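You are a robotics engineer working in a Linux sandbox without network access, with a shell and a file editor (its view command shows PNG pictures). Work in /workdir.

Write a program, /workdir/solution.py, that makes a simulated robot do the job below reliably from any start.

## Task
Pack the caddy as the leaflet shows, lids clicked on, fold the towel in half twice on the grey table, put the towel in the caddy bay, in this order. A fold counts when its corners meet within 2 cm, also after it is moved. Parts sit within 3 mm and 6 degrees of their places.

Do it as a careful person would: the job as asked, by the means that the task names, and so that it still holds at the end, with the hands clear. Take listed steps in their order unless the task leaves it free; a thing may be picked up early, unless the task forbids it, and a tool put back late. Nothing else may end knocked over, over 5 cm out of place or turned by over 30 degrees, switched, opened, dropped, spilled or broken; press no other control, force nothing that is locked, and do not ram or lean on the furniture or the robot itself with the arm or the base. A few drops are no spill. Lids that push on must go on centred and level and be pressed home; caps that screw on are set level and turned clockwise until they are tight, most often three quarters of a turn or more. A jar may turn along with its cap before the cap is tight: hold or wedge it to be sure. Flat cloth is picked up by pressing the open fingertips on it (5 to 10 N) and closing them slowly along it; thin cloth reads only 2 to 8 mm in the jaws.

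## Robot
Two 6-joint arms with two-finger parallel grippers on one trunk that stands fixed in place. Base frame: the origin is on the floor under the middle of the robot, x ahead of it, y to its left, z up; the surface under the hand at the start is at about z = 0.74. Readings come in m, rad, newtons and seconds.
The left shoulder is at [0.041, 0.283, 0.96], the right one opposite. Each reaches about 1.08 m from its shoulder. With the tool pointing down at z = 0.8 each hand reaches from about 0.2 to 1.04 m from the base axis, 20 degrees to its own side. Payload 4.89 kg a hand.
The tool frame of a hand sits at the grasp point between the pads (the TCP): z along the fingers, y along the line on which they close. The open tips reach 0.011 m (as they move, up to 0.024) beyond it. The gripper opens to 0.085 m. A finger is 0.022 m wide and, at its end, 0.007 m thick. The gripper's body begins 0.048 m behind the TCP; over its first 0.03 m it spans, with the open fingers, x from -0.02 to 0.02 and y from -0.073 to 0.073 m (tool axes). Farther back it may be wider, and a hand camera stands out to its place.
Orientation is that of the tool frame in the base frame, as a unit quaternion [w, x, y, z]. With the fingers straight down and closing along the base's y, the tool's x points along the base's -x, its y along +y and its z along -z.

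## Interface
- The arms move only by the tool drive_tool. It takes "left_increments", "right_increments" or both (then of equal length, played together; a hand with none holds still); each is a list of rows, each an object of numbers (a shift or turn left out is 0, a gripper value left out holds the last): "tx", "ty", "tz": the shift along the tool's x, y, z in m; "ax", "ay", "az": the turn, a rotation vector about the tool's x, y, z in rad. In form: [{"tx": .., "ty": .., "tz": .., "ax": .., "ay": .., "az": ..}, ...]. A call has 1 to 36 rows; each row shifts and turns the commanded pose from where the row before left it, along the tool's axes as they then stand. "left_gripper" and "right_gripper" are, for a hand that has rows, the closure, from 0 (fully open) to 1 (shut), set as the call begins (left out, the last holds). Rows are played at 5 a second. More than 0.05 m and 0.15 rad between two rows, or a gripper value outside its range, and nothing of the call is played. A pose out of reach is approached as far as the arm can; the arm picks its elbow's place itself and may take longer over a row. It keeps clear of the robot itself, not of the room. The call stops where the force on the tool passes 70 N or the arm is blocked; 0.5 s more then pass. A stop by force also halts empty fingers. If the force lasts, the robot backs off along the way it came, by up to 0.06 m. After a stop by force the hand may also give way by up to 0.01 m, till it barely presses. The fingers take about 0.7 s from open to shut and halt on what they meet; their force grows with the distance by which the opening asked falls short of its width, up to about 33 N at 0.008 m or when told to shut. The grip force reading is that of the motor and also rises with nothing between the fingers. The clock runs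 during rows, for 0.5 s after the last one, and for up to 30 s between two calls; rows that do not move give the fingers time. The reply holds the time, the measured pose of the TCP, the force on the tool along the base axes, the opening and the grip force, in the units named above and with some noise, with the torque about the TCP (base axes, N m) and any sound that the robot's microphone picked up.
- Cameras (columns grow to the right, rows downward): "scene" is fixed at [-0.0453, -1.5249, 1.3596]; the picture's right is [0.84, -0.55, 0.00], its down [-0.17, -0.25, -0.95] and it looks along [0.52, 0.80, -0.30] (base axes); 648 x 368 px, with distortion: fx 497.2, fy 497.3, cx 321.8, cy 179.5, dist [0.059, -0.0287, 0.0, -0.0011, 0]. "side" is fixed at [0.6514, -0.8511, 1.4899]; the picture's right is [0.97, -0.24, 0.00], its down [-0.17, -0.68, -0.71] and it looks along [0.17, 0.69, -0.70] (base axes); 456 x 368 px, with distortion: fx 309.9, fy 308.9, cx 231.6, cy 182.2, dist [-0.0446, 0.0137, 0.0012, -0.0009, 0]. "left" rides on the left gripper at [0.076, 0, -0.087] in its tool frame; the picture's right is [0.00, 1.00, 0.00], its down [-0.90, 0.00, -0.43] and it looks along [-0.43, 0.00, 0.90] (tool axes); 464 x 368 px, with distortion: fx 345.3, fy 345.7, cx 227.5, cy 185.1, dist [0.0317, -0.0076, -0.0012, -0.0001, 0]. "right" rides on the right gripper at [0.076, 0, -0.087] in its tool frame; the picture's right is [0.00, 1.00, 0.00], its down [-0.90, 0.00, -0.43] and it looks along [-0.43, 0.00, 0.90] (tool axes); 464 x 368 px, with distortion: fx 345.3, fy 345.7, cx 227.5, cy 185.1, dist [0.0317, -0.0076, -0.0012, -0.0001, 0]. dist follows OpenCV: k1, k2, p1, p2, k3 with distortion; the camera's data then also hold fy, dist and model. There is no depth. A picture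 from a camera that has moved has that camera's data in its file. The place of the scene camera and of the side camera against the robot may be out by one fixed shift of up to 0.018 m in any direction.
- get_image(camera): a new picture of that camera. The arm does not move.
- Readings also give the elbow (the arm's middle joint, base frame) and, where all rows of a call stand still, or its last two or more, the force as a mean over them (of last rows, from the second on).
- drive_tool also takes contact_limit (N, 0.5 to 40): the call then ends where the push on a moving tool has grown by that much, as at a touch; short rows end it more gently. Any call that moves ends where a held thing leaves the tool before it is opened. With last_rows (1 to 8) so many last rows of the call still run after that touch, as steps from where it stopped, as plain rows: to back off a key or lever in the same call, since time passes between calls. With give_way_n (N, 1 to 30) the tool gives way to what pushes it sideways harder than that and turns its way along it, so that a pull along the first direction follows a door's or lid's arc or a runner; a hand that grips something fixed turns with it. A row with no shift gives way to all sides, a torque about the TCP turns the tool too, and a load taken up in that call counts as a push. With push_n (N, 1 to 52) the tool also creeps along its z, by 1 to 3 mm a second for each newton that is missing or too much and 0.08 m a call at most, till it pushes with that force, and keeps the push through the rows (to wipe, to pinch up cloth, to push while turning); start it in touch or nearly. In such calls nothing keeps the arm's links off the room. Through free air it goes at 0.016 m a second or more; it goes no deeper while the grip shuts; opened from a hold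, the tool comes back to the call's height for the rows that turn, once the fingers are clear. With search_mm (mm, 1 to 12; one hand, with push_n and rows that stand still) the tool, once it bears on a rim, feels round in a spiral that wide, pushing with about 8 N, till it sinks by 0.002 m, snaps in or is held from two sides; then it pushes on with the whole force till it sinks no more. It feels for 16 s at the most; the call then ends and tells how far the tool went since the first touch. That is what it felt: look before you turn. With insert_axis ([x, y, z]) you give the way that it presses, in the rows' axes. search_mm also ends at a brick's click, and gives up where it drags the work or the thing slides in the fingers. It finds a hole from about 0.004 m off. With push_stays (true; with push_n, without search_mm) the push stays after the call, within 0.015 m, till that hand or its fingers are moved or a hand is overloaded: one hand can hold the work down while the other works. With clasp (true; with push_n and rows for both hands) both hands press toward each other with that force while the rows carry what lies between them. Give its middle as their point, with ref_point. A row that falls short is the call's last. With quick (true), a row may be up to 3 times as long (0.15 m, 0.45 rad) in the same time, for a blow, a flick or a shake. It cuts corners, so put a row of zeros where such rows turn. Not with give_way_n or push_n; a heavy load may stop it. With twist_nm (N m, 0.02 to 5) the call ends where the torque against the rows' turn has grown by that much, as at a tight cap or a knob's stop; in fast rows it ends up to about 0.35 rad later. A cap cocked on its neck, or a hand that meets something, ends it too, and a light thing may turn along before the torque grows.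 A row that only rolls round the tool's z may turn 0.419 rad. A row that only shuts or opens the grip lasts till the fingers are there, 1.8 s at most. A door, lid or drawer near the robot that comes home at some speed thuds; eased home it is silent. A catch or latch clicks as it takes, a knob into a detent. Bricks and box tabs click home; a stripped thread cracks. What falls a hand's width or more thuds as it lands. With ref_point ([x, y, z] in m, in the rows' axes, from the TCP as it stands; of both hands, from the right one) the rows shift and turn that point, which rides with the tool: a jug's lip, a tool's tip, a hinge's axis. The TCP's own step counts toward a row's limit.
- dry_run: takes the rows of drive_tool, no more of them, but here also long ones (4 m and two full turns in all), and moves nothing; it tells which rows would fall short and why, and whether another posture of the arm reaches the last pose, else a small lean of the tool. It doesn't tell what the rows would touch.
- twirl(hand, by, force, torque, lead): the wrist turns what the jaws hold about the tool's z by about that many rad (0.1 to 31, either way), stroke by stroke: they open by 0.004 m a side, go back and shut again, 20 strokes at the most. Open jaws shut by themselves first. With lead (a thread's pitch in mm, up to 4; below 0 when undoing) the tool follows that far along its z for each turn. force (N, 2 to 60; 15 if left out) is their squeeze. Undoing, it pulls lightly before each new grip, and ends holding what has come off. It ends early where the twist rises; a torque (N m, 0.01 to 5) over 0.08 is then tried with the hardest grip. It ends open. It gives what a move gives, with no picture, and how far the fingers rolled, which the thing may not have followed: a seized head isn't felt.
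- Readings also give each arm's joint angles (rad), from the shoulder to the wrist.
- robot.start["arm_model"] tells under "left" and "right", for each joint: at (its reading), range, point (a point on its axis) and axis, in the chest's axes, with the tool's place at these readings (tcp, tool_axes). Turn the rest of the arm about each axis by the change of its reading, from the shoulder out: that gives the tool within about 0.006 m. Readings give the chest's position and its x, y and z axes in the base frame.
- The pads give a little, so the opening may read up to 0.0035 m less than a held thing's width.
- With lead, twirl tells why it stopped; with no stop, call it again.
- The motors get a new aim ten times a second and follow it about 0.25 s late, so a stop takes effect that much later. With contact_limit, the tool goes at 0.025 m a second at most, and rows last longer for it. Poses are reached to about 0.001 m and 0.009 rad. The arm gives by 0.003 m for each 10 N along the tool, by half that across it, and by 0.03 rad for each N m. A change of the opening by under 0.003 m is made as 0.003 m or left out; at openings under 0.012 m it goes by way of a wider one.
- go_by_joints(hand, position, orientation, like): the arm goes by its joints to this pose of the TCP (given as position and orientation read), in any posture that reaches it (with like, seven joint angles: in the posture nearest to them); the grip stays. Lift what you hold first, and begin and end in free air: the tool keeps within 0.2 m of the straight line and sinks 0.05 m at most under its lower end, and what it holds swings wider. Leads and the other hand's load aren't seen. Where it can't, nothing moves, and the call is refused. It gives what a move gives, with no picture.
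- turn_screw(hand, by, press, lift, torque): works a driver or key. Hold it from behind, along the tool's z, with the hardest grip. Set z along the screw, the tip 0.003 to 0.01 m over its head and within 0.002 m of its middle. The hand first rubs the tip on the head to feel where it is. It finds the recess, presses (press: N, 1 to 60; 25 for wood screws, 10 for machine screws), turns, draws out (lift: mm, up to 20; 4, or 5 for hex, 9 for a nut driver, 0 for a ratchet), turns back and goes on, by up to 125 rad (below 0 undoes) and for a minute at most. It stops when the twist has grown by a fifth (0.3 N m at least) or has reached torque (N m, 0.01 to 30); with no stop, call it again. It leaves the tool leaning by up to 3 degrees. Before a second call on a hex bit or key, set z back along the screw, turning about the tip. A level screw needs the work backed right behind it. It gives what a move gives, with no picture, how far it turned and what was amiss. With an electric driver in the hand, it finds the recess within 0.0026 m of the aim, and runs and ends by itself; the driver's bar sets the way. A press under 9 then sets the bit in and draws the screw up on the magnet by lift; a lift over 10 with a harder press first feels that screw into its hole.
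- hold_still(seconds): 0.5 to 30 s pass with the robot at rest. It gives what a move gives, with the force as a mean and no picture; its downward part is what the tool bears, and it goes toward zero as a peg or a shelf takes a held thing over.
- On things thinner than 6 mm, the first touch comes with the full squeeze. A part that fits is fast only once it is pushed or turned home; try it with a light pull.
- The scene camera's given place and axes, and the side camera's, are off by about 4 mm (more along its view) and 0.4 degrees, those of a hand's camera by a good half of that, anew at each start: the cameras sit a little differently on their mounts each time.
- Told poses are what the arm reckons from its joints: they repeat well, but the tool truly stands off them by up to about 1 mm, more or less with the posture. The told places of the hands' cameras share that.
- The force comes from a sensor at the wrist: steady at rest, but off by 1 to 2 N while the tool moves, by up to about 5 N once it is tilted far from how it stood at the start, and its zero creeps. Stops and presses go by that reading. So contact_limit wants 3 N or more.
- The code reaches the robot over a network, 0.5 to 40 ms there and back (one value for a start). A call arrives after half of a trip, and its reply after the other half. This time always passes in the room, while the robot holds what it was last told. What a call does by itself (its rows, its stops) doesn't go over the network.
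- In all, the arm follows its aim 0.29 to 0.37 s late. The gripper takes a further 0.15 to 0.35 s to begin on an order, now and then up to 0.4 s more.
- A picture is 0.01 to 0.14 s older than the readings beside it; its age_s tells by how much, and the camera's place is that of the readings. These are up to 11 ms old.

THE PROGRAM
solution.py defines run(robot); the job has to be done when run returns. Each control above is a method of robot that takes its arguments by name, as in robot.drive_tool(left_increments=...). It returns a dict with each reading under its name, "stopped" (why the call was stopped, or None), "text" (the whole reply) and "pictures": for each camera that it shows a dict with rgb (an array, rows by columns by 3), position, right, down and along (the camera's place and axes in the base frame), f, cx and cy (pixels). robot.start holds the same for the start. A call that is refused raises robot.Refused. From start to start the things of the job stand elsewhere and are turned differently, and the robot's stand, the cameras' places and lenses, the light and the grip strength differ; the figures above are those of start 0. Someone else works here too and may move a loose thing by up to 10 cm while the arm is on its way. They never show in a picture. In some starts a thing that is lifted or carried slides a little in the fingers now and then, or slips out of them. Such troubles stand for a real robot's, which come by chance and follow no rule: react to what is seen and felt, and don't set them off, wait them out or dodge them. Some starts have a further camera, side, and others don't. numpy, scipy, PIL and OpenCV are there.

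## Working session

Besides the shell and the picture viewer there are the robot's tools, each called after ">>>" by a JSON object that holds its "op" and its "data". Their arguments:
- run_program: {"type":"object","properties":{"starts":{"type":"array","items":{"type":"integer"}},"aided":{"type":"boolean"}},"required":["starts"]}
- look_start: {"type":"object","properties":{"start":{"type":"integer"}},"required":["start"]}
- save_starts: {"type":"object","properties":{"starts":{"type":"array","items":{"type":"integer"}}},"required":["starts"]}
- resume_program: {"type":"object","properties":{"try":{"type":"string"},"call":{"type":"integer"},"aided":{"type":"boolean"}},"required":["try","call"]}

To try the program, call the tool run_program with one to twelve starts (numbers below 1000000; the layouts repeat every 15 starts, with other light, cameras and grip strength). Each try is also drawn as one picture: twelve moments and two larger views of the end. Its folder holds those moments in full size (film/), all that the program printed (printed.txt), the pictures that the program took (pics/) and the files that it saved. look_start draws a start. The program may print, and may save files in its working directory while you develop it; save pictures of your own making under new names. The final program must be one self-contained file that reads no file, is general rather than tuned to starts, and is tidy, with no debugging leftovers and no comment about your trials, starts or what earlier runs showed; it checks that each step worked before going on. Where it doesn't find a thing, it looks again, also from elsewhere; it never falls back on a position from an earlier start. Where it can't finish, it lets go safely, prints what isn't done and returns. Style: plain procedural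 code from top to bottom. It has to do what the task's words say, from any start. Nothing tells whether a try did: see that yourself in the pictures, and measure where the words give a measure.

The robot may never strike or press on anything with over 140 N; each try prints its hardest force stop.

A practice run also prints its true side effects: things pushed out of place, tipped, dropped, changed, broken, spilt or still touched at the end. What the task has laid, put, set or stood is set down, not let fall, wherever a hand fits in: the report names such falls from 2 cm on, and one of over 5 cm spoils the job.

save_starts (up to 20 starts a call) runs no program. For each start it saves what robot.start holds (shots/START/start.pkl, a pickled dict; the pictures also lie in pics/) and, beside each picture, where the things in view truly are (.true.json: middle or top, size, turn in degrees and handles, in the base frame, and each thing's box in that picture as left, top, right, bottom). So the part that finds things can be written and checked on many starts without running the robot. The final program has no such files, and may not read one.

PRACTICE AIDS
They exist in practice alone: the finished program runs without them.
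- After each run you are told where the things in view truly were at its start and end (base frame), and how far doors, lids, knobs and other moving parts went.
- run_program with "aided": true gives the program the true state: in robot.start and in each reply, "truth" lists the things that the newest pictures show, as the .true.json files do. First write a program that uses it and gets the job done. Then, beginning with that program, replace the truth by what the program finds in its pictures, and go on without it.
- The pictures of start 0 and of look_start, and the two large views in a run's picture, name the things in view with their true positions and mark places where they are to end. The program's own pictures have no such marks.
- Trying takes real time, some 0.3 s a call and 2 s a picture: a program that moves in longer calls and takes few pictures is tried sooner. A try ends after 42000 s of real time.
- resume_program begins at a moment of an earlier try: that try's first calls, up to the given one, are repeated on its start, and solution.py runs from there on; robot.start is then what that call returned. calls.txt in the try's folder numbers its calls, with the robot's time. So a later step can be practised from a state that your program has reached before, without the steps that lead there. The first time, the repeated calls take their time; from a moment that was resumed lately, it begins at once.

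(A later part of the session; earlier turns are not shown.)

```bash
cd /workdir && cat src/a_head.py src/b_motion.py
```

```text
"""Pack the training caddy, fold the towel in half twice and lay it in the caddy's bay.

Lengths are in metres and angles in radians.
A place is (x, y, heading) on the table.
A pose of a hand is (x, y, z, lean x, lean y, yaw): the tool points down, is turned by the yaw
and is then swung by the lean, a level vector that points where the fingertips swing to.
A lie is a 4 x 4 matrix that takes a thing's own frame, about its middle and with z up, to the base frame.
"""
from itertools import product

import cv2
import numpy as np
from scipy.ndimage import maximum_filter1d, minimum_filter1d, uniform_filter1d
from scipy.optimize import least_squares
from scipy.sparse import coo_matrix
from scipy.sparse.csgraph import dijkstra
from scipy.spatial import ConvexHull, cKDTree
from scipy.spatial.transform import Rotation

TABLE = 0.74
HANDS = ("left", "right")
SIDE = {"left": 1, "right": -1}
DEGREE = np.pi / 180

# The arms and grippers.
PAN_AXIS = {"left": np.array([0.06, 0.42, 0.96]), "right": np.array([0.06, -0.42, 0.96])}
INWARD = {"left": -0.134, "right": 0.134}
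ARM, WRIST, TOOL = 0.817, 0.1, 0.242
FULL_OPENING = 0.085
POINTING_DOWN = np.diag([-1.0, 1.0, -1.0])
UPSIDE_DOWN = np.diag([1.0, -1.0, -1.0, 1.0])

# The caddy, from the middle of its bay: x toward the bottle row, y to the left.
CADDY_FLOOR = TABLE + 0.004
ROW_X, ROW_TOP, PITCH = 0.1286, TABLE + 0.06, 0.068
POCKET = (-0.0253, -0.1635)
BAY_TOP = TABLE + 0.04
RACK_TOP = TABLE + 0.022

# The parts.
DIVIDER_HEIGHT, DIVIDER_GRIP = 0.076, 0.024
BOTTLE_HEIGHT, NECK = 0.14, 0.041
LID_WIDTH, LID_HEIGHT, SPOUT_TOP = 0.047, 0.017, 0.034
LID_SEAT = CADDY_FLOOR + BOTTLE_HEIGHT - 0.012
WATCH_LENGTH, WATCH_WIDTH, WATCH_HEIGHT, DISPLAY_X = 0.064, 0.049, 0.02, 0.0103
COLOURS = ("red", "yellow", "green", "orange")
TOWEL_LENGTH, TOWEL_WIDTH, LAYER = 0.414, 0.274, 0.005
DIAGONAL = np.hypot(TOWEL_LENGTH, TOWEL_WIDTH)
WATCH, DIVIDER = ("stopwatch", "black"), ("divider", "grey")
BOTTLES, LIDS = ([(kind, colour) for colour in COLOURS] for kind in ("bottle", "lid"))

# The grip on the towel's faces where its hem overhangs the table.
LEVEL = 68 * DEGREE
OVERHANG, HEM_DEPTH, HEM_INSET, AJAR = 0.019, 0.026, 0.034, 0.028
BITE = 0.038

# The room that the parts take: half sides, rounding and height.
SIZES = {"bottle": (0.0, 0.0, 0.028, BOTTLE_HEIGHT), "lid": (0.0, 0.0, 0.024, SPOUT_TOP),
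         "stopwatch": (0.014, 0.006, 0.018, WATCH_HEIGHT)}
MIDDLE = {"bottle": BOTTLE_HEIGHT / 2, "lid": LID_HEIGHT / 2, "stopwatch": WATCH_HEIGHT / 2}

# Hue (degrees), its tolerance, and the least and most saturation.
PAINT = {"red": (358, 8, 0.58, 1.0), "orange": (16, 9, 0.62, 1.0), "yellow": (45, 13, 0.6, 1.0),
         "green": (128, 30, 0.4, 1.0), "blue": (210, 22, 0.27, 1.0), "pink": (343, 20, 0.2, 0.8),
         "brown": (31, 12, 0.35, 0.8)}

state = {}


class Trouble(Exception):
    """A step did not go as meant."""


def name_of(thing):
    return " ".join(thing[::-1])


# ---------------------------------------------------------------- geometry

def heading(angle):
    return np.array([np.cos(angle), np.sin(angle)])


def bearing(vector):
    return np.arctan2(vector[1], vector[0])


def wrapped(angle, period=2 * np.pi):
    return (angle + period / 2) % period - period / 2


def length(vector):
    return np.linalg.norm(vector, axis=-1)


def unit(vector):
    return vector / np.maximum(length(vector), 1e-12)[..., None]


def placed(place, points):
    """Points of a thing's own frame in the base frame; heights stay as they are."""
    points = np.array(points, float)
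    c, s = heading(place[2])
    points[..., :2] = points[..., :2] @ np.array([[c, s], [-s, c]]) + place[:2]
    return points


def relative(place, points):
    """Table points of the base frame in a thing's own frame."""
    return placed((0.0, 0.0, -place[2]), np.asarray(points)[..., :2] - place[:2])


def pose_at(point, yaw=0.0, tilt=0.0):
    """The pose with the TCP at a point and the fingertips swung away from the hand's camera."""
    return np.array([*point, *(tilt * heading(yaw)), yaw], float)


def swing(lean):
    return Rotation.from_rotvec(lean @ [[0.0, -1.0, 0.0], [1.0, 0.0, 0.0]]).as_matrix()


def tool_axes(pose):
    return swing(pose[..., 3:5]) @ Rotation.from_rotvec(pose[..., 5:] * [0.0, 0.0, 1.0]).as_matrix() @ POINTING_DOWN


def pose_from(position, axes):
    lean = unit(axes[:2, 2]) * np.arctan2(length(axes[:2, 2]), -axes[2, 2])
    return np.array([*position, *lean, bearing(-(swing(lean).T @ axes)[:, 0])])


def lie_of(turns, middles):
    lies = np.zeros((*np.shape(middles)[:-1], 4, 4))
    lies[..., :3, :3], lies[..., :3, 3], lies[..., 3, 3] = turns, middles, 1.0
    return lies


def lying_points(lie, points):
    return points @ lie[:3, :3].T + lie[:3, 3]


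def corners_of(kind):
    """The corners of a thing's convex hull in its own frame."""
    if kind == "divider":
        half = [(0.0315, -0.038), (0.0315, 0.018), (0.0157, 0.038)]
        return np.array([(side * x, y, z) for x, z in half for side in (-1, 1) for y in (-0.0015, 0.0015)])
    if kind == "stopwatch":
        half = [(0.0315, 0.013), (0.027, 0.02), (0.008, 0.024), (-0.027, 0.017), (-0.0315, 0.011)]
        return np.array([(x, side * y, z) for x, y in half for side in (-1, 1) for z in (-0.009, 0.009)])
    profile = {"bottle": [(0.028, -0.068), (0.028, 0.042), (NECK / 2, 0.07)],
               "lid": [(LID_WIDTH / 2, -0.008), (LID_WIDTH / 2, 0.008)]}[kind]
    return np.array([(*(radius * heading(k * np.pi / 8)), z) for radius, z in profile for k in range(16)])


def shifted(pose, shift):
    return pose + np.array([*shift, 0.0, 0.0, 0.0])


def raised(pose, by):
    return shifted(pose, (0.0, 0.0, by))


def at_height(pose, z):
    return raised(pose, z - pose[2])


def backed(pose, by):
    return shifted(pose, -by * tool_axes(pose)[:, 2])


def tip_reach(opening):
    """How far the fingertips stand beyond the TCP."""
    return np.sqrt(0.057 ** 2 - (opening / 2 - 0.005) ** 2) - 0.0325


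def tips_at(point, yaw, tilt, opening):
    """The pose that has the middle between the fingertips at a point."""
    return backed(pose_at(point, yaw, tilt), tip_reach(opening))


def outward_yaw(hand, point):
    """The heading of the upright plane in which an arm reaches out to a point."""
    offset = point[:2] - PAN_AXIS[hand][:2]
    return bearing(offset) - np.arcsin(INWARD[hand] / length(offset))


def wrist_joints(hand, pose):
    """The middles of the three wrist joints, from the hand back to the forearm."""
    along = tool_axes(pose)[:, 2]
    last = pose[:3] - TOOL * along
    across = np.array([*heading(outward_yaw(hand, last) + np.pi / 2), 0.0])
    middle = last - WRIST * unit(np.cross(along, across))
    return np.array([last, middle, middle - INWARD[hand] * across])


def spare_reach(hand, pose):
    """How much of the arm's length is left over at a pose; below zero it can't be reached."""
    last, middle, first = wrist_joints(hand, pose)
    twist = max(np.arccos(np.clip(tool_axes(pose)[:, 0] @ unit(middle - last), -1, 1)), abs(pose[5] - outward_yaw(hand, last)))
    if twist > 165 * DEGREE:
        return -1.0
    return ARM - length(first - PAN_AXIS[hand])


def within_reach(hand, pose, spare=0.012):
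    """The pose, drawn toward the shoulder as far as the arm needs it."""
    inward = -unit(pose[:2] - PAN_AXIS[hand][:2])
    for _ in range(150):
        if not -1.0 < spare_reach(hand, pose) < spare:
            break
        pose = shifted(pose, (*(0.003 * inward), 0.0))
    return pose


# ---------------------------------------------------------------- moving

def reading(hand, name):
    return np.array(state["reply"][f"{hand}_{name}"], float)


def pose_of(hand):
    w, x, y, z = reading(hand, "orientation")
    return pose_from(reading(hand, "position"), Rotation.from_quat([x, y, z, w]).as_matrix())


def tips_of(hand):
    return backed(pose_of(hand), -tip_reach(reading(hand, "opening")))[:3]


def row_between(first, second):
    axes = tool_axes(first)
    turn = Rotation.from_matrix(axes.T @ tool_axes(second)).as_rotvec()
    values = [*(axes.T @ (second[:3] - first[:3])), *turn]
    return {name: float(value) for name, value in zip(("tx", "ty", "tz", "ax", "ay", "az"), values)}


def note_slip():
    """Keep in mind where the held thing was lost, and break the step off."""
    held, state["held"] = state["held"], None
    if held["thing"] not in state["stowed"]:
        state["loose"].pop(held["thing"], None)
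        state["fallen"][held["thing"]] = tips_of(held["hand"])
    raise Trouble(f"the {name_of(held['thing'])} slipped out of the fingers")


def drive(rows, openings, **options):
    """Play rows for one hand or both; True if they all ran."""
    for hand, opening in openings.items():
        options[hand + "_gripper"] = float(np.clip(1 - opening / FULL_OPENING, 0.0, 1.0))
    for first in range(0, len(next(iter(rows.values()))), 36):
        part = {hand + "_increments": rows[hand][first:first + 36] for hand in rows}
        state["reply"] = state["robot"].drive_tool(**part, **options)
        state["heard"] += " ".join(line for line in state["reply"]["text"].splitlines() if line.startswith("heard"))
        if state["held"] and "left the tool" in str(state["reply"]["stopped"]):
            note_slip()
        if state["reply"]["stopped"]:
            return False
    return True


def follow(paths, step=0.045, rest=0, openings=None, **options):
    """Take each hand through its poses, in step with the other; True if nothing stopped them."""
    now = {hand: pose_of(hand) for hand in paths}
    rows = {hand: [] for hand in paths}
    for goals in zip(*paths.values()):
        changes = {hand: goal - now[hand] for hand, goal in zip(paths, goals)}
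        count = 1
        for goal, change in zip(goals, changes.values()):
            lean = max(length(goal[3:5]), length((goal - change)[3:5]))
            turn = np.hypot(length(change[3:5]), change[5]) * (1 + 0.12 * lean)
            count = max(count, int(np.ceil(max(length(change[:3]) / step, turn / 0.135))))
        for hand, change in changes.items():
            poses = [now[hand] + change * k / count for k in range(count + 1)]
            rows[hand] += [row_between(a, b) for a, b in zip(poses, poses[1:])]
            now[hand] = poses[-1]
    rows = {hand: rows[hand] + [{"tx": 0.0}] * rest for hand in rows}
    return drive(rows, openings or {}, **options)


def move_hands(paths, **options):
    """Go through free air and make sure that the hands got there."""
    while not follow(paths, **options):
        if "left the tool" not in state["reply"]["stopped"]:
            raise Trouble("a move was stopped: " + state["reply"]["stopped"])
    for hand, path in paths.items():
        if length(pose_of(hand)[:3] - path[-1][:3]) > 0.02:
            raise Trouble(f"the {hand} hand fell short of its goal")


def move(hand, *poses, opening=None, **options):
    move_hands({hand: poses}, openings={} if opening is None else {hand: opening}, **options)


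def settle(hand, pose):
    """Take out what is left between the hand and a pose close by."""
    for _ in range(3):
        if length(pose_of(hand)[:2] - pose[:2]) < 0.00025:
            break
        move(hand, pose, rest=1)


def feel(hand, pose, limit=5.0, step=0.004):
    """Go slowly toward a pose; True if the hand met something on the way."""
    return not follow({hand: [pose]}, step=step, contact_limit=limit)


def wait(hands, count, opening=None, **options):
    openings = {} if opening is None else {hand: opening for hand in hands}
    return drive({hand: [{"tx": 0.0}] * count for hand in hands}, openings, **options)


def set_jaws(hand, opening):
    wait([hand], 1, opening)
    return float(reading(hand, "opening"))
```

```bash
cd /workdir && cat src/c_vision.py
```

```text
# ---------------------------------------------------------------- seeing

def make_view(picture, hand, pose, opening):
    """A picture without distortion or colour cast, with its camera and what the fingers hide."""
    lens = np.array([[picture["f"], 0, picture["cx"]], [0, picture.get("fy", picture["f"]), picture["cy"]],
                     [0, 0, 1.0]])
    size = picture["rgb"].shape[1::-1]
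    maps = cv2.initUndistortRectifyMap(lens, np.array(picture.get("dist", np.zeros(5)), float), None, lens,
                                       size, cv2.CV_32FC1)
    rgb = cv2.remap(picture["rgb"].astype(np.float32), *maps, cv2.INTER_CUBIC, borderMode=cv2.BORDER_REPLICATE)
    view = {"hand": hand, "lens": lens, "size": size, "position": np.array(picture["position"], float),
            "axes": np.array([picture["right"], picture["down"], picture["along"]], float)}
    view["clear"] = np.zeros(size[::-1], np.uint8)
    view["clear"][3:-3, 3:-3] = 1
    for side in (-1, 1):
        finger = [(x * half, side * (opening / 2 + y), tip_reach(opening) + z) for x in (-1, 1)
                  for half, y, z in ((0.013, -0.002, 0.001), (0.013, 0.009, 0.001), (0.014, 0.021, -0.025),
                                     (0.018, 0.062 - opening / 3, -0.06), (0.013, -0.003, -0.06))]
        corners = project(view, pose[:3] + np.array(finger) @ tool_axes(pose).T)
        cv2.fillConvexPoly(view["clear"], cv2.convexHull(corners.astype(np.int32)), 0)
    if hand not in state["white"]:
        pixels = cv2.blur(rgb, (5, 5))[view["clear"] > 0]
        top = pixels.max(1)
        grey = np.median(pixels[(pixels.min(1) > 0.78 * top) & (top > 50) & (top < 235)], axis=0)
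        state["white"][hand] = (grey / grey.mean()).astype(np.float32)
    view["rgb"] = np.maximum(rgb, 0) / state["white"][hand]
    view["grey"] = view["rgb"].mean(2)
    view["hsv"] = cv2.cvtColor(cv2.GaussianBlur(view["rgb"], (0, 0), 0.8), cv2.COLOR_RGB2HSV)
    return view


def look(hand):
    picture = state["robot"].get_image(camera=hand)["pictures"][hand]
    return make_view(picture, hand, pose_of(hand), float(reading(hand, "opening")))


def camera(view):
    """Position and axes of the view's camera, put right by what is known of its mount."""
    mount = state["mount"][view["hand"]]
    return view["position"] + mount[:3] @ view["axes"], Rotation.from_rotvec(mount[3:]).as_matrix() @ view["axes"]


def project(view, points):
    position, axes = camera(view)
    seen = (np.asarray(points, float) - position) @ (view["lens"] @ axes).T
    return seen[..., :2] / np.maximum(seen[..., 2:], 0.01)


def on_level(view, pixels, z):
    """Where the lines of sight through pixels meet the level plane at height z."""
    position, axes = camera(view)
    pixels = np.asarray(pixels, float)
    sight = np.concatenate([pixels, np.ones_like(pixels[..., :1])], -1) @ np.linalg.inv(view["lens"] @ axes).T
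    return (position + sight * (z - position[2]) / np.minimum(sight[..., 2:], -1e-6))[..., :2]


def sample(image, pixels):
    pixels = np.asarray(pixels, np.float32)
    flat = pixels.reshape(-1, pixels.shape[-2], 2)
    values = cv2.remap(image.astype(np.float32), flat[..., 0], flat[..., 1], cv2.INTER_LINEAR)
    return values.reshape(pixels.shape[:-1] + image.shape[2:])


def plan_grid(middle, half_x, half_y, cell):
    """Table points as a picture: x grows with the row and y with the column."""
    xs, ys = (np.arange(-half, half, cell) for half in (half_x, half_y))
    return np.stack(np.meshgrid(xs + middle[0], ys + middle[1], indexing="ij"), -1)


def plan_view(view, image, grid, z):
    return sample(image, project(view, np.dstack([grid, np.full(grid.shape[:2], z)])))


def painted(view, colour, faint=False):
    """The mask of a colour; a faint one also counts where a sheen washes it out."""
    hue, tolerance, least, most = PAINT[colour]
    h, s, v = cv2.split(view["hsv"])
    return ((np.abs(wrapped(h - hue, 360)) < tolerance + 4 * faint) & (s > least * (1 - 0.4 * faint)) & (s <= most)
            & (v > 14) & (view["clear"] > 0)).astype(np.uint8)


def tint(view, colour):
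    """How much of a colour each pixel has, in a measure that mixes evenly across a blurred edge."""
    pure = cv2.cvtColor(np.array([[[PAINT[colour][0], 1, 1]]], np.float32), cv2.COLOR_HSV2RGB)[0, 0]
    return view["rgb"] @ unit(pure - pure.mean())


def blobs(mask, least):
    """The pixels (column, row) of each patch of a mask, the largest first."""
    count, labels, stats, _ = cv2.connectedComponentsWithStats(mask.astype(np.uint8))
    order = sorted(range(1, count), key=lambda k: -stats[k, cv2.CC_STAT_AREA])
    return [np.argwhere(labels == k)[:, ::-1] for k in order if stats[k, cv2.CC_STAT_AREA] >= least]


def disc_mean(image, radius):
    reach = int(np.ceil(radius))
    disc = (np.hypot(*np.mgrid[-reach:reach + 1, -reach:reach + 1]) <= radius).astype(np.float32)
    return cv2.filter2D(image.astype(np.float32), -1, disc / disc.sum(), borderType=cv2.BORDER_CONSTANT)


# A shape is a list of convex parts; each part is given by the closed loops that span it.

def loop(corners, spacing):
    corners = np.array(corners, float)
    return np.concatenate([np.linspace(a, b, max(1, int(length(b - a) / spacing)), endpoint=False)
                           for a, b in zip(corners, np.roll(corners, -1, 0))])


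def box_part(x0, x1, y0, y1, heights, spacing):
    return [loop([(x0, y0, z), (x1, y0, z), (x1, y1, z), (x0, y1, z)], spacing) for z in heights]


def round_shape(profile):
    angles = np.arange(60) * np.pi / 30
    rings = [np.c_[radius * heading(angles).T, np.full(60, z)] for radius, z in profile]
    return [[a, b] for a, b in zip(rings, rings[1:])]


def caddy_shape():
    return [box_part(-0.096, 0.1, -0.1375, 0.1375, (TABLE, BAY_TOP), 0.005),
            box_part(0.094, 0.165, -0.1375, 0.1375, (TABLE, ROW_TOP), 0.005),
            box_part(-0.064, 0.0134, -0.1925, -0.135, (TABLE, TABLE + 0.0125), 0.005)]


def bottle_shape(foot):
    profile = [(0.028, z) for z in np.arange(0.003, 0.065, 0.01)]
    profile += [(0.027, 0.072), (0.025, 0.087), (0.027, 0.102), (0.028, 0.112), (NECK / 2, 0.124),
                (NECK / 2, 0.132), (NECK / 2, BOTTLE_HEIGHT)]
    return round_shape([(radius, foot + z) for radius, z in profile])


def lid_shape(foot):
    return round_shape([(LID_WIDTH / 2, foot), (LID_WIDTH / 2, foot + LID_HEIGHT - 0.001)])


def display_shape(foot):
    return [box_part(DISPLAY_X - 0.0083, DISPLAY_X + 0.0083, -0.0174, 0.0174, [foot + WATCH_HEIGHT], 0.001)]


def divider_shape(foot):
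    """The bright upper edge of a divider: its top and the two bevels."""
    edge = [(-0.0315, 0.056), (-0.0157, DIVIDER_HEIGHT), (0.0157, DIVIDER_HEIGHT), (0.0315, 0.056)]
    return [[loop([(x0, -0.0015, foot + z0), (x1, -0.0015, foot + z1), (x1, 0.0015, foot + z1),
                   (x0, 0.0015, foot + z0)], 0.0007)] for (x0, z0), (x1, z1) in zip(edge, edge[1:])]


def outline(view, shape, place):
    """The points of a shape on its outline in a view, and the outward direction there."""
    fine = 3
    filled = np.zeros((view["size"][1] * fine, view["size"][0] * fine), np.uint8)
    points, ahead = [], []
    for part in shape:
        corners = (project(view, placed(place, np.concatenate(part))) + 0.5) * fine - 0.5
        cv2.fillConvexPoly(filled, cv2.convexHull(np.round(corners * 16).astype(np.int32)), 1, shift=4)
        for ring in part:
            points.append((ring + np.roll(ring, -1, 0)) / 2)
            ahead.append(np.roll(ring, -1, 0))
    points, ahead = np.concatenate(points), np.concatenate(ahead)
    pixels = project(view, placed(place, points))
    normals = unit(project(view, placed(place, ahead)) - pixels)[:, ::-1] * [1, -1]
    outer, inner = (sample(filled, (pixels + way * 0.7 * normals + 0.5) * fine - 0.5) > 0.5 for way in (1, -1))
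    normals[outer] *= -1
    keep = (outer != inner) & (sample(view["clear"], pixels) > 0.99)
    return points[keep], pixels[keep], normals[keep]


def find_edges(view, colour, pixels, normals, search):
    """How far out along each normal the thing ends, in pixels; not a number where that isn't seen.

    The thing is known by its colour or by being "light" or "dark" against what is around it.
    """
    steps = np.arange(-search - 2, search + 2.01, 0.5)
    lines = pixels[:, None] + steps[:, None] * normals[:, None]
    image = tint(view, colour) if colour in PAINT else view["grey"] * (1 if colour == "light" else -1)
    profile = sample(cv2.GaussianBlur(image, (0, 0), 0.7), lines)
    fall = (profile[:, :-2] - profile[:, 2:]) * (sample(view["clear"], lines)[:, 1:-1] > 0.99)
    if colour in PAINT:
        inside, outside = (sample(painted(view, colour, way < 0 and colour in COLOURS),
                                  lines[:, 1:-1] + way * 2.5 * normals[:, None]) for way in (-1, 1))
        allowed = (inside > 0.5) & (outside < 0.5)
    else:
        allowed = np.ones(fall.shape, bool)
    allowed[:, :2] = allowed[:, -2:] = False
    rows = np.arange(len(pixels))
    best = np.clip(np.argmax(fall * allowed, 1), 1, fall.shape[1] - 2)
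    before, peak, after = (fall[rows, best + k] for k in (-1, 0, 1))
    offsets = steps[best + 1] + 0.25 * (after - before) / np.maximum(2 * peak - before - after, 1e-6)
    good = allowed[rows, best] & (peak >= np.maximum(before, after)) & (peak > (1.5 if colour in PAINT else 3.0))
    return np.where(good, offsets - 0.3 * (colour in PAINT), np.nan)


def fit(views, shape, colour, place, searches=(12, 5, 2.5), free="xyh"):
    """Fit a shape's outline to the edges in views.

    What may change: x, y, the heading (h), the height (z) and the mount of the views' camera (m).
    Gives the place, the change of height and the share of the outline that lies on an edge.
    """
    hand = views[0]["hand"]
    values = np.array([*place, 0.0, *state["mount"][hand]])
    chosen = np.array([name in free for name in "xyhzmmmmmm"])
    expected = np.array([0.05, 0.05, 0.3, 0.02, 0.003, 0.003, 0.003, 0.006, 0.006, 0.006])
    centre = np.array([*place, 0.0, *np.zeros(6)])
    share = 0.0

    def misses(trial, marks):
        values[chosen] = trial
        state["mount"][hand] = values[4:].copy()
        return np.concatenate([((project(view, placed(values, points + [0, 0, values[3]])) - edges) * normals).sum(1)
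                               for view, points, edges, normals in marks] + [((values - centre) / expected)[chosen]])

    for search in searches:
        marks, total = [], 0
        lifted = [[ring + [0, 0, values[3]] for ring in part] for part in shape]
        for view in views:
            points, pixels, normals = outline(view, lifted, values)
            if len(points) < 10:
                continue
            offsets = find_edges(view, colour, pixels, normals, search)
            seen = ~np.isnan(offsets)
            total += len(points)
            marks.append((view, points[seen] - [0, 0, values[3]], (pixels + offsets[:, None] * normals)[seen],
                          normals[seen]))
        if sum(len(mark[1]) for mark in marks) < 12:
            return values[:3], values[3], 0.0
        best = least_squares(misses, values[chosen], args=(marks,), loss="cauchy", f_scale=search / 4,
                             x_scale=expected[chosen], max_nfev=25).x
        share = np.sum(np.abs(misses(best, marks)[:-chosen.sum()]) < 1.5) / total
    return values[:3], values[3], share


# ---------------------------------------------------------------- finding the things

def table_grid(cell):
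    return plan_grid((0.87, -0.12), 0.3, 0.78, cell)


def compartment(colour, aside=(0.0, 0.0)):
    """The place of a bottle in the caddy's row."""
    y = (1.5 - state["order"].index(colour)) * PITCH
    return np.array([*placed(state["caddy"], np.add((ROW_X, y), aside)), state["caddy"][2]])


def ground(point):
    """The height of the table, or of the caddy's floor, at a point."""
    point = relative(state["caddy"], point)
    inside = np.all(np.abs(point - (0.034, 0.0)) < (0.129, 0.136)) or np.all(np.abs(point - POCKET) < (0.036, 0.027))
    return CADDY_FLOOR if inside else TABLE


def under_leaflet(points, margin=0.0):
    """Which table points lie under or behind the leaflet, whose pictures look like the parts."""
    behind, aside = np.moveaxis(relative(state["leaflet"], points), -1, 0)
    return (behind > -margin) & (np.abs(aside) < 0.27)


def caddy_only(view):
    """The view without the bottles and lids that may stand before the caddy's outline."""
    covered = cv2.dilate(sum(painted(view, colour) for colour in COLOURS), np.ones((13, 13), np.uint8))
    return {**view, "clear": view["clear"] * (covered == 0)}


def past(view, solids):
    """The view without what solids, each given by its corners, hide in it."""
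    clear = view["clear"].copy()
    for corners in solids:
        cv2.fillConvexPoly(clear, cv2.convexHull(np.clip(project(view, corners), -9999, 9999).astype(np.int32)), 0)
    return {**view, "clear": clear}


def past_bottles(view):
    """The view without what the bottles, where they are known, hide in it."""
    solids = []
    for thing in BOTTLES:
        place = compartment(thing[1]) if thing in state["stowed"] else state["loose"].get(thing)
        if place is not None:
            top = LID_SEAT + LID_HEIGHT if ("lid", thing[1]) in state["stowed"] else CADDY_FLOOR + BOTTLE_HEIGHT
            solids.append(placed(place, np.concatenate(round_shape([(0.032, TABLE), (0.032, top)])[0])))
    return past(view, solids)


def find_step(view, place, half_x, half_y):
    """How strongly the table plane turns lighter along a line across a place's heading, and where that line is."""
    grid = placed(place, plan_grid((0.0, 0.0), half_x, half_y, 0.0005))
    grey, clear = (plan_view(view, image, grid, TABLE) for image in (view["grey"], view["clear"]))
    steps = np.median(np.log((grey[6:] + 8) / (grey[:-6] + 8)) * (clear[6:] * clear[:-6] > 0.99), 1)
    return steps.max(), *grid[3 + np.argmax(steps), grid.shape[1] // 2], place[2]


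def find_table_edge(view):
    """The x of the table's near edge, where the dark floor ends in a view from over the table."""
    return find_step(view, (*(state["caddy"][:2] - (0.2, 0.0)), 0.0), 0.1, 0.2)[1]


def find_leaflet(view):
    """The middle of the leaflet's white lower edge behind the rack, heading away from the robot."""
    middle = state["rack"][:2] + (0.105, -0.075)
    step, *place = max(find_step(view, (*middle, angle), 0.04, 0.13) for angle in np.arange(-8, 9) * DEGREE)
    return np.array(place) if step > 0.12 else None


def find_caddy(view):
    """The caddy's place: blue just inside its outline and not just outside."""
    view, grid, guesses = caddy_only(view), table_grid(0.005), []
    blue, clear = (plan_view(view, image, grid, TABLE + 0.03) for image in (painted(view, "blue"), view["clear"]))
    for angle in np.arange(-30, 31, 4) * DEGREE:
        points = relative((0.0, 0.0, angle), plan_grid((0.0, 0.0), 0.25, 0.25, 0.005))
        outside = (np.abs(points - (0.0345, 0.0)) - (0.1305, 0.1375)).max(-1)
        scores = cv2.filter2D(2 * blue - clear, -1, -np.sign(outside) * (np.abs(outside) < 0.03),
                              borderType=cv2.BORDER_CONSTANT)
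        guesses.append((scores.max(), *grid[np.unravel_index(np.argmax(scores), scores.shape)], angle))
    place, _, share = fit([view], caddy_shape(), "blue", max(guesses)[1:], (16, 10, 5, 2.5))
    return place if share > 0.55 and len(outline(view, caddy_shape(), place)[0]) > 80 else None


def round_part(kind, foot):
    return bottle_shape(foot) if kind == "bottle" else lid_shape(foot)


def find_round(views, kind, colour):
    """The place of the upright bottle of a colour, or of its lid outside the caddy's bottle row."""
    cell = 0.003
    grid = table_grid(cell)
    views = [past_bottles(view) if kind == "lid" else view for view in views]
    inside, seen, around = np.zeros((3, *grid.shape[:2]))
    for view in views:
        mask = painted(view, colour)
        for z in ((0.015, 0.045, 0.075, 0.11, 0.135) if kind == "bottle" else (0.01,)):
            paint, clear = (plan_view(view, image, grid, TABLE + z) for image in (mask, view["clear"]))
            inside += disc_mean(paint, 0.022 / cell)
            seen += disc_mean(clear, 0.022 / cell)
            if kind == "lid":
                around += (25 * disc_mean(paint, 0.04 / cell) - 16 * disc_mean(paint, 0.032 / cell)) / 9
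    score = (inside - 2 * around) / (seen + (1.0 if kind == "bottle" else 0.2))
    if kind == "lid":
        score[np.all(np.abs(relative(state["caddy"], grid) - (ROW_X, 0.0)) < (0.05, 0.15), axis=-1)] = 0
    score[under_leaflet(grid)] = 0
    for _ in range(3):
        point = grid[np.unravel_index(np.argmax(score), score.shape)]
        if score.max() < 0.4:
            break
        score[length(grid - point) < 0.03] = 0
        shape = round_part(kind, ground(point))
        for view in sorted(views, key=lambda view: -len(outline(view, shape, (*point, 0.0))[0])):
            place, _, share = fit([view], shape, colour, (*point, 0.0), (8, 4, 2.5), "xy")
            if share > 0.5 and length(place[:2] - point) < 0.015:
                return place
    return None


def find_watch(view, foot=TABLE):
    """The stopwatch's place, heading toward its buttons: a light display off the middle of a black case."""
    view, grid = past_bottles(view), table_grid(0.0015)
    grey, clear = (plan_view(view, image, grid, foot + WATCH_HEIGHT) for image in (view["grey"], view["clear"]))
    red = plan_view(view, tint(view, "red") * painted(view, "red"), grid, foot + WATCH_HEIGHT / 2)
    dark = cv2.morphologyEx(grey, cv2.MORPH_OPEN, cv2.getStructuringElement(cv2.MORPH_ELLIPSE, (15, 15)))
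    found = []
    for patch in blobs((grey > 1.7 * dark + 12) & (clear > 0.99) & ~under_leaflet(grid), 130):
        middle, sides, angle = cv2.minAreaRect(grid[patch[:, 1], patch[:, 0]].astype(np.float32))
        if not (0.028 < max(sides) < 0.042 and 0.011 < min(sides) < 0.024) or clear[length(grid - middle) < 0.035].mean() < 0.9:
            continue
        angle = angle * DEGREE + (np.pi / 2 if sides[0] > sides[1] else 0.0)
        signs = []
        for way in (angle, angle + np.pi):
            ahead, aside = np.moveaxis(relative((*middle, way), grid), -1, 0)
            buttons = np.hypot(ahead - 0.024, np.abs(aside) - 0.0105) < 0.005
            beyond_case = (np.abs(ahead - 0.034) < 0.004) & (np.abs(aside) < 0.01)
            signs.append(red[buttons].max(initial=0) + grey[beyond_case].sum() / 70)
        angle += np.pi * np.argmax(signs)
        place, _, share = fit([view], display_shape(foot), "light",
                              (*(middle - DISPLAY_X * heading(angle)), wrapped(angle)), (4, 2.5))
        if share > 0.7:
            found.append((max(signs) - min(signs), place))
    return max(found, key=lambda item: item[0])[1] if found else None


def find_rack(view):
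    """The place of the wooden rack behind the caddy, heading along its grooves."""
    grid = table_grid(0.002)
    wood = plan_view(view, painted(view, "brown"), grid, TABLE + 0.015) > 0.5
    wood = cv2.morphologyEx(wood.astype(np.uint8), cv2.MORPH_CLOSE, np.ones((9, 9), np.uint8))
    for patch in blobs(cv2.morphologyEx(wood, cv2.MORPH_OPEN, np.ones((9, 9), np.uint8)), 400):
        middle, sides, angle = cv2.minAreaRect(grid[patch[:, 1], patch[:, 0]].astype(np.float32))
        if 0.06 < max(sides) < 0.13 and 0.025 < min(sides) < 0.07:
            return np.array([*middle, wrapped(angle * DEGREE + (np.pi / 2 if sides[0] > sides[1] else 0.0), np.pi)])
    return None


def find_dividers(view, rack):
    """The places of the dividers in a view along the rack: thin light edges of a known course."""
    xs = np.linspace(-0.03, 0.03, 21)
    course = np.c_[xs, 0 * xs, CADDY_FLOOR + DIVIDER_HEIGHT - np.maximum(np.abs(xs) - 0.0157, 0) * 1.27]
    grid = plan_grid((0.0, 0.0), 0.036, 0.06, 0.001)
    grey = cv2.GaussianBlur(view["grey"], (0, 0), 1.0)
    angles = rack[2] + np.arange(-12, 13, 3) * DEGREE
    scores = []
    for angle in angles:
        points = np.pad(placed(rack, grid), ((0, 0), (0, 0), (0, 1)))[:, :, None] + placed((0, 0, angle), course)
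        across = np.array([*(0.0035 * heading(angle + np.pi / 2)), 0.0])
        edge, *flanks = (sample(grey, project(view, points + side * across)) for side in (0, -1, 1))
        scores.append(np.tanh(5 * (edge / (np.maximum(*flanks) + 1) - 1)).mean(-1))
    scores, found = np.array(scores), []
    for _ in range(3):
        k, row, column = np.unravel_index(np.argmax(scores), scores.shape)
        if scores[k, row, column] < 0.25:
            break
        scores[:, np.abs(grid[..., 1] - grid[row, column, 1]) < 0.025] = 0
        place, _, share = fit([view], divider_shape(CADDY_FLOOR), "light", (*placed(rack, grid[row, column]), angles[k]),
                              (3, 2, 1.5))
        if share > 0.5:
            found.append(place)
    return sorted(found, key=lambda place: place[1])


def towel_plan(view, cell, z=TABLE + 0.005):
    """A plan of the table, and in it the mask of the towel and of what the view shows."""
    grid = plan_grid((0.8, 0.0), 0.35, 0.7, cell)
    mask = painted(view, "pink") & ((view["hsv"][..., 1] < 0.62) | (painted(view, "red") == 0))
    cloth, clear = (plan_view(view, image, grid, z) for image in (mask, view["clear"]))
    return grid, cv2.morphologyEx((cloth > 0.5).astype(np.uint8), cv2.MORPH_OPEN, np.ones((3, 3), np.uint8)), clear > 0.99


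def find_towel(view, cell):
    """Points all over the towel."""
    grid, cloth, _ = towel_plan(view, cell)
    patches = blobs(cloth, 0.008 / cell ** 2)
    return grid[patches[0][:, 1], patches[0][:, 0]] if patches else None


def towel_outline(view, z=TABLE + 0.005):
    """The towel's outline, anticlockwise in steps of a millimetre, and which of its points are truly seen."""
    grid, cloth, clear = towel_plan(view, 0.001, z)
    contours = cv2.findContours(cloth, cv2.RETR_EXTERNAL, cv2.CHAIN_APPROX_NONE)[0]
    contour = max(contours, key=cv2.contourArea, default=None)
    if contour is None or cv2.contourArea(contour) < 600:
        raise Trouble("can't see the towel")
    columns, rows = contour[:, 0].T
    points = uniform_filter1d(grid[rows, columns], 3, axis=0, mode="wrap")
    seen = cv2.erode(clear.astype(np.uint8), np.ones((7, 7), np.uint8))[rows, columns] > 0
    gone = np.concatenate([[0.0], np.cumsum(length(np.diff(points, axis=0)))])
    index = np.searchsorted(gone, np.arange(0.0, gone[-1], 0.001))
    return points[index], seen[index]


def towel_corners(points, seen, span=40):
    """The outward corners of an outline: the tip, the two edges' ways from it, its angle and its crookedness."""
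    before, after = np.roll(points, span // 2, 0) - points, np.roll(points, -(span // 2), 0) - points
    angles = (bearing(before.T) - bearing(after.T)) % (2 * np.pi)
    corners = []
    for k in np.flatnonzero((angles < 135 * DEGREE) & (angles <= minimum_filter1d(angles, span, mode="wrap"))):
        sides = [np.take(np.arange(len(points)), k + way * np.arange(6, span), mode="wrap") for way in (1, -1)]
        sides = [points[side[seen[side]]] for side in sides]
        if not seen[k] or min(map(len, sides)) < 12:
            continue
        lines = [np.linalg.svd(side - side.mean(0), full_matrices=False) for side in sides]
        ways = np.array([axes[0] * np.sign(axes[0] @ (side.mean(0) - points[k])) for side, (_, _, axes) in zip(sides, lines)])
        normals = np.array([axes[1] for _, _, axes in lines])
        tip = np.linalg.lstsq(normals, [normal @ side.mean(0) for normal, side in zip(normals, sides)], rcond=None)[0]
        corners.append({"tip": tip if length(tip - points[k]) < 0.006 else points[k], "ways": ways,
                        "angle": np.arccos(np.clip(ways[0] @ ways[1], -1, 1)), "index": k,
                        "crooked": max(spread[1] for _, spread, _ in lines) / np.sqrt(span) + length(tip - points[k]) / 5})
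    return corners


def square_corner(points, seen, way):
    """Where two edges of an outline meet, toward a diagonal way; the tip itself may curl and isn't used."""
    offsets = np.abs(points - points[np.argmax(points @ way)])
    edges = [seen & (offsets[:, k] < 0.03) & (np.abs(offsets[:, 1 - k] - 0.046) < 0.02) for k in (0, 1)]
    if not all(edge.any() for edge in edges):
        raise Trouble("a corner of the towel isn't square")
    return np.array([np.median(points[edge, k]) for k, edge in enumerate(edges)])


def read_leaflet(view):
    """The colours of the four round bottle tops in the leaflet's plan, from the robot's left."""
    blue = painted(view, "blue") | (view["grey"] < 0.45 * np.percentile(view["grey"], 90))
    spots = []
    for colour in COLOURS:
        hue, tolerance = PAINT[colour][:2]
        h, s, _ = cv2.split(view["hsv"])
        for patch in blobs((np.abs(wrapped(h - hue, 360)) < tolerance + 2) & (s > 0.45) & (view["clear"] > 0), 50):
            middle, radius = cv2.minEnclosingCircle(patch.astype(np.float32))
            ring = np.array(middle) + (1.2 * radius + 1) * heading(np.arange(24) * np.pi / 12).T
            if len(patch) > 0.55 * np.pi * radius ** 2 and sample(blue, ring).mean() > 0.5:
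                spots.append((colour, np.array(middle), radius))
    for _, middle, radius in spots:
        row = [(on_level(view, pixel, TABLE)[1], colour) for colour, pixel, _ in spots
               if length(pixel - middle) < 9.5 * radius and abs(pixel[1] - middle[1]) < 1.5 * radius]
        if sorted(colour for _, colour in row) == sorted(COLOURS):
            return [colour for _, colour in sorted(row, reverse=True)]
    return None
```

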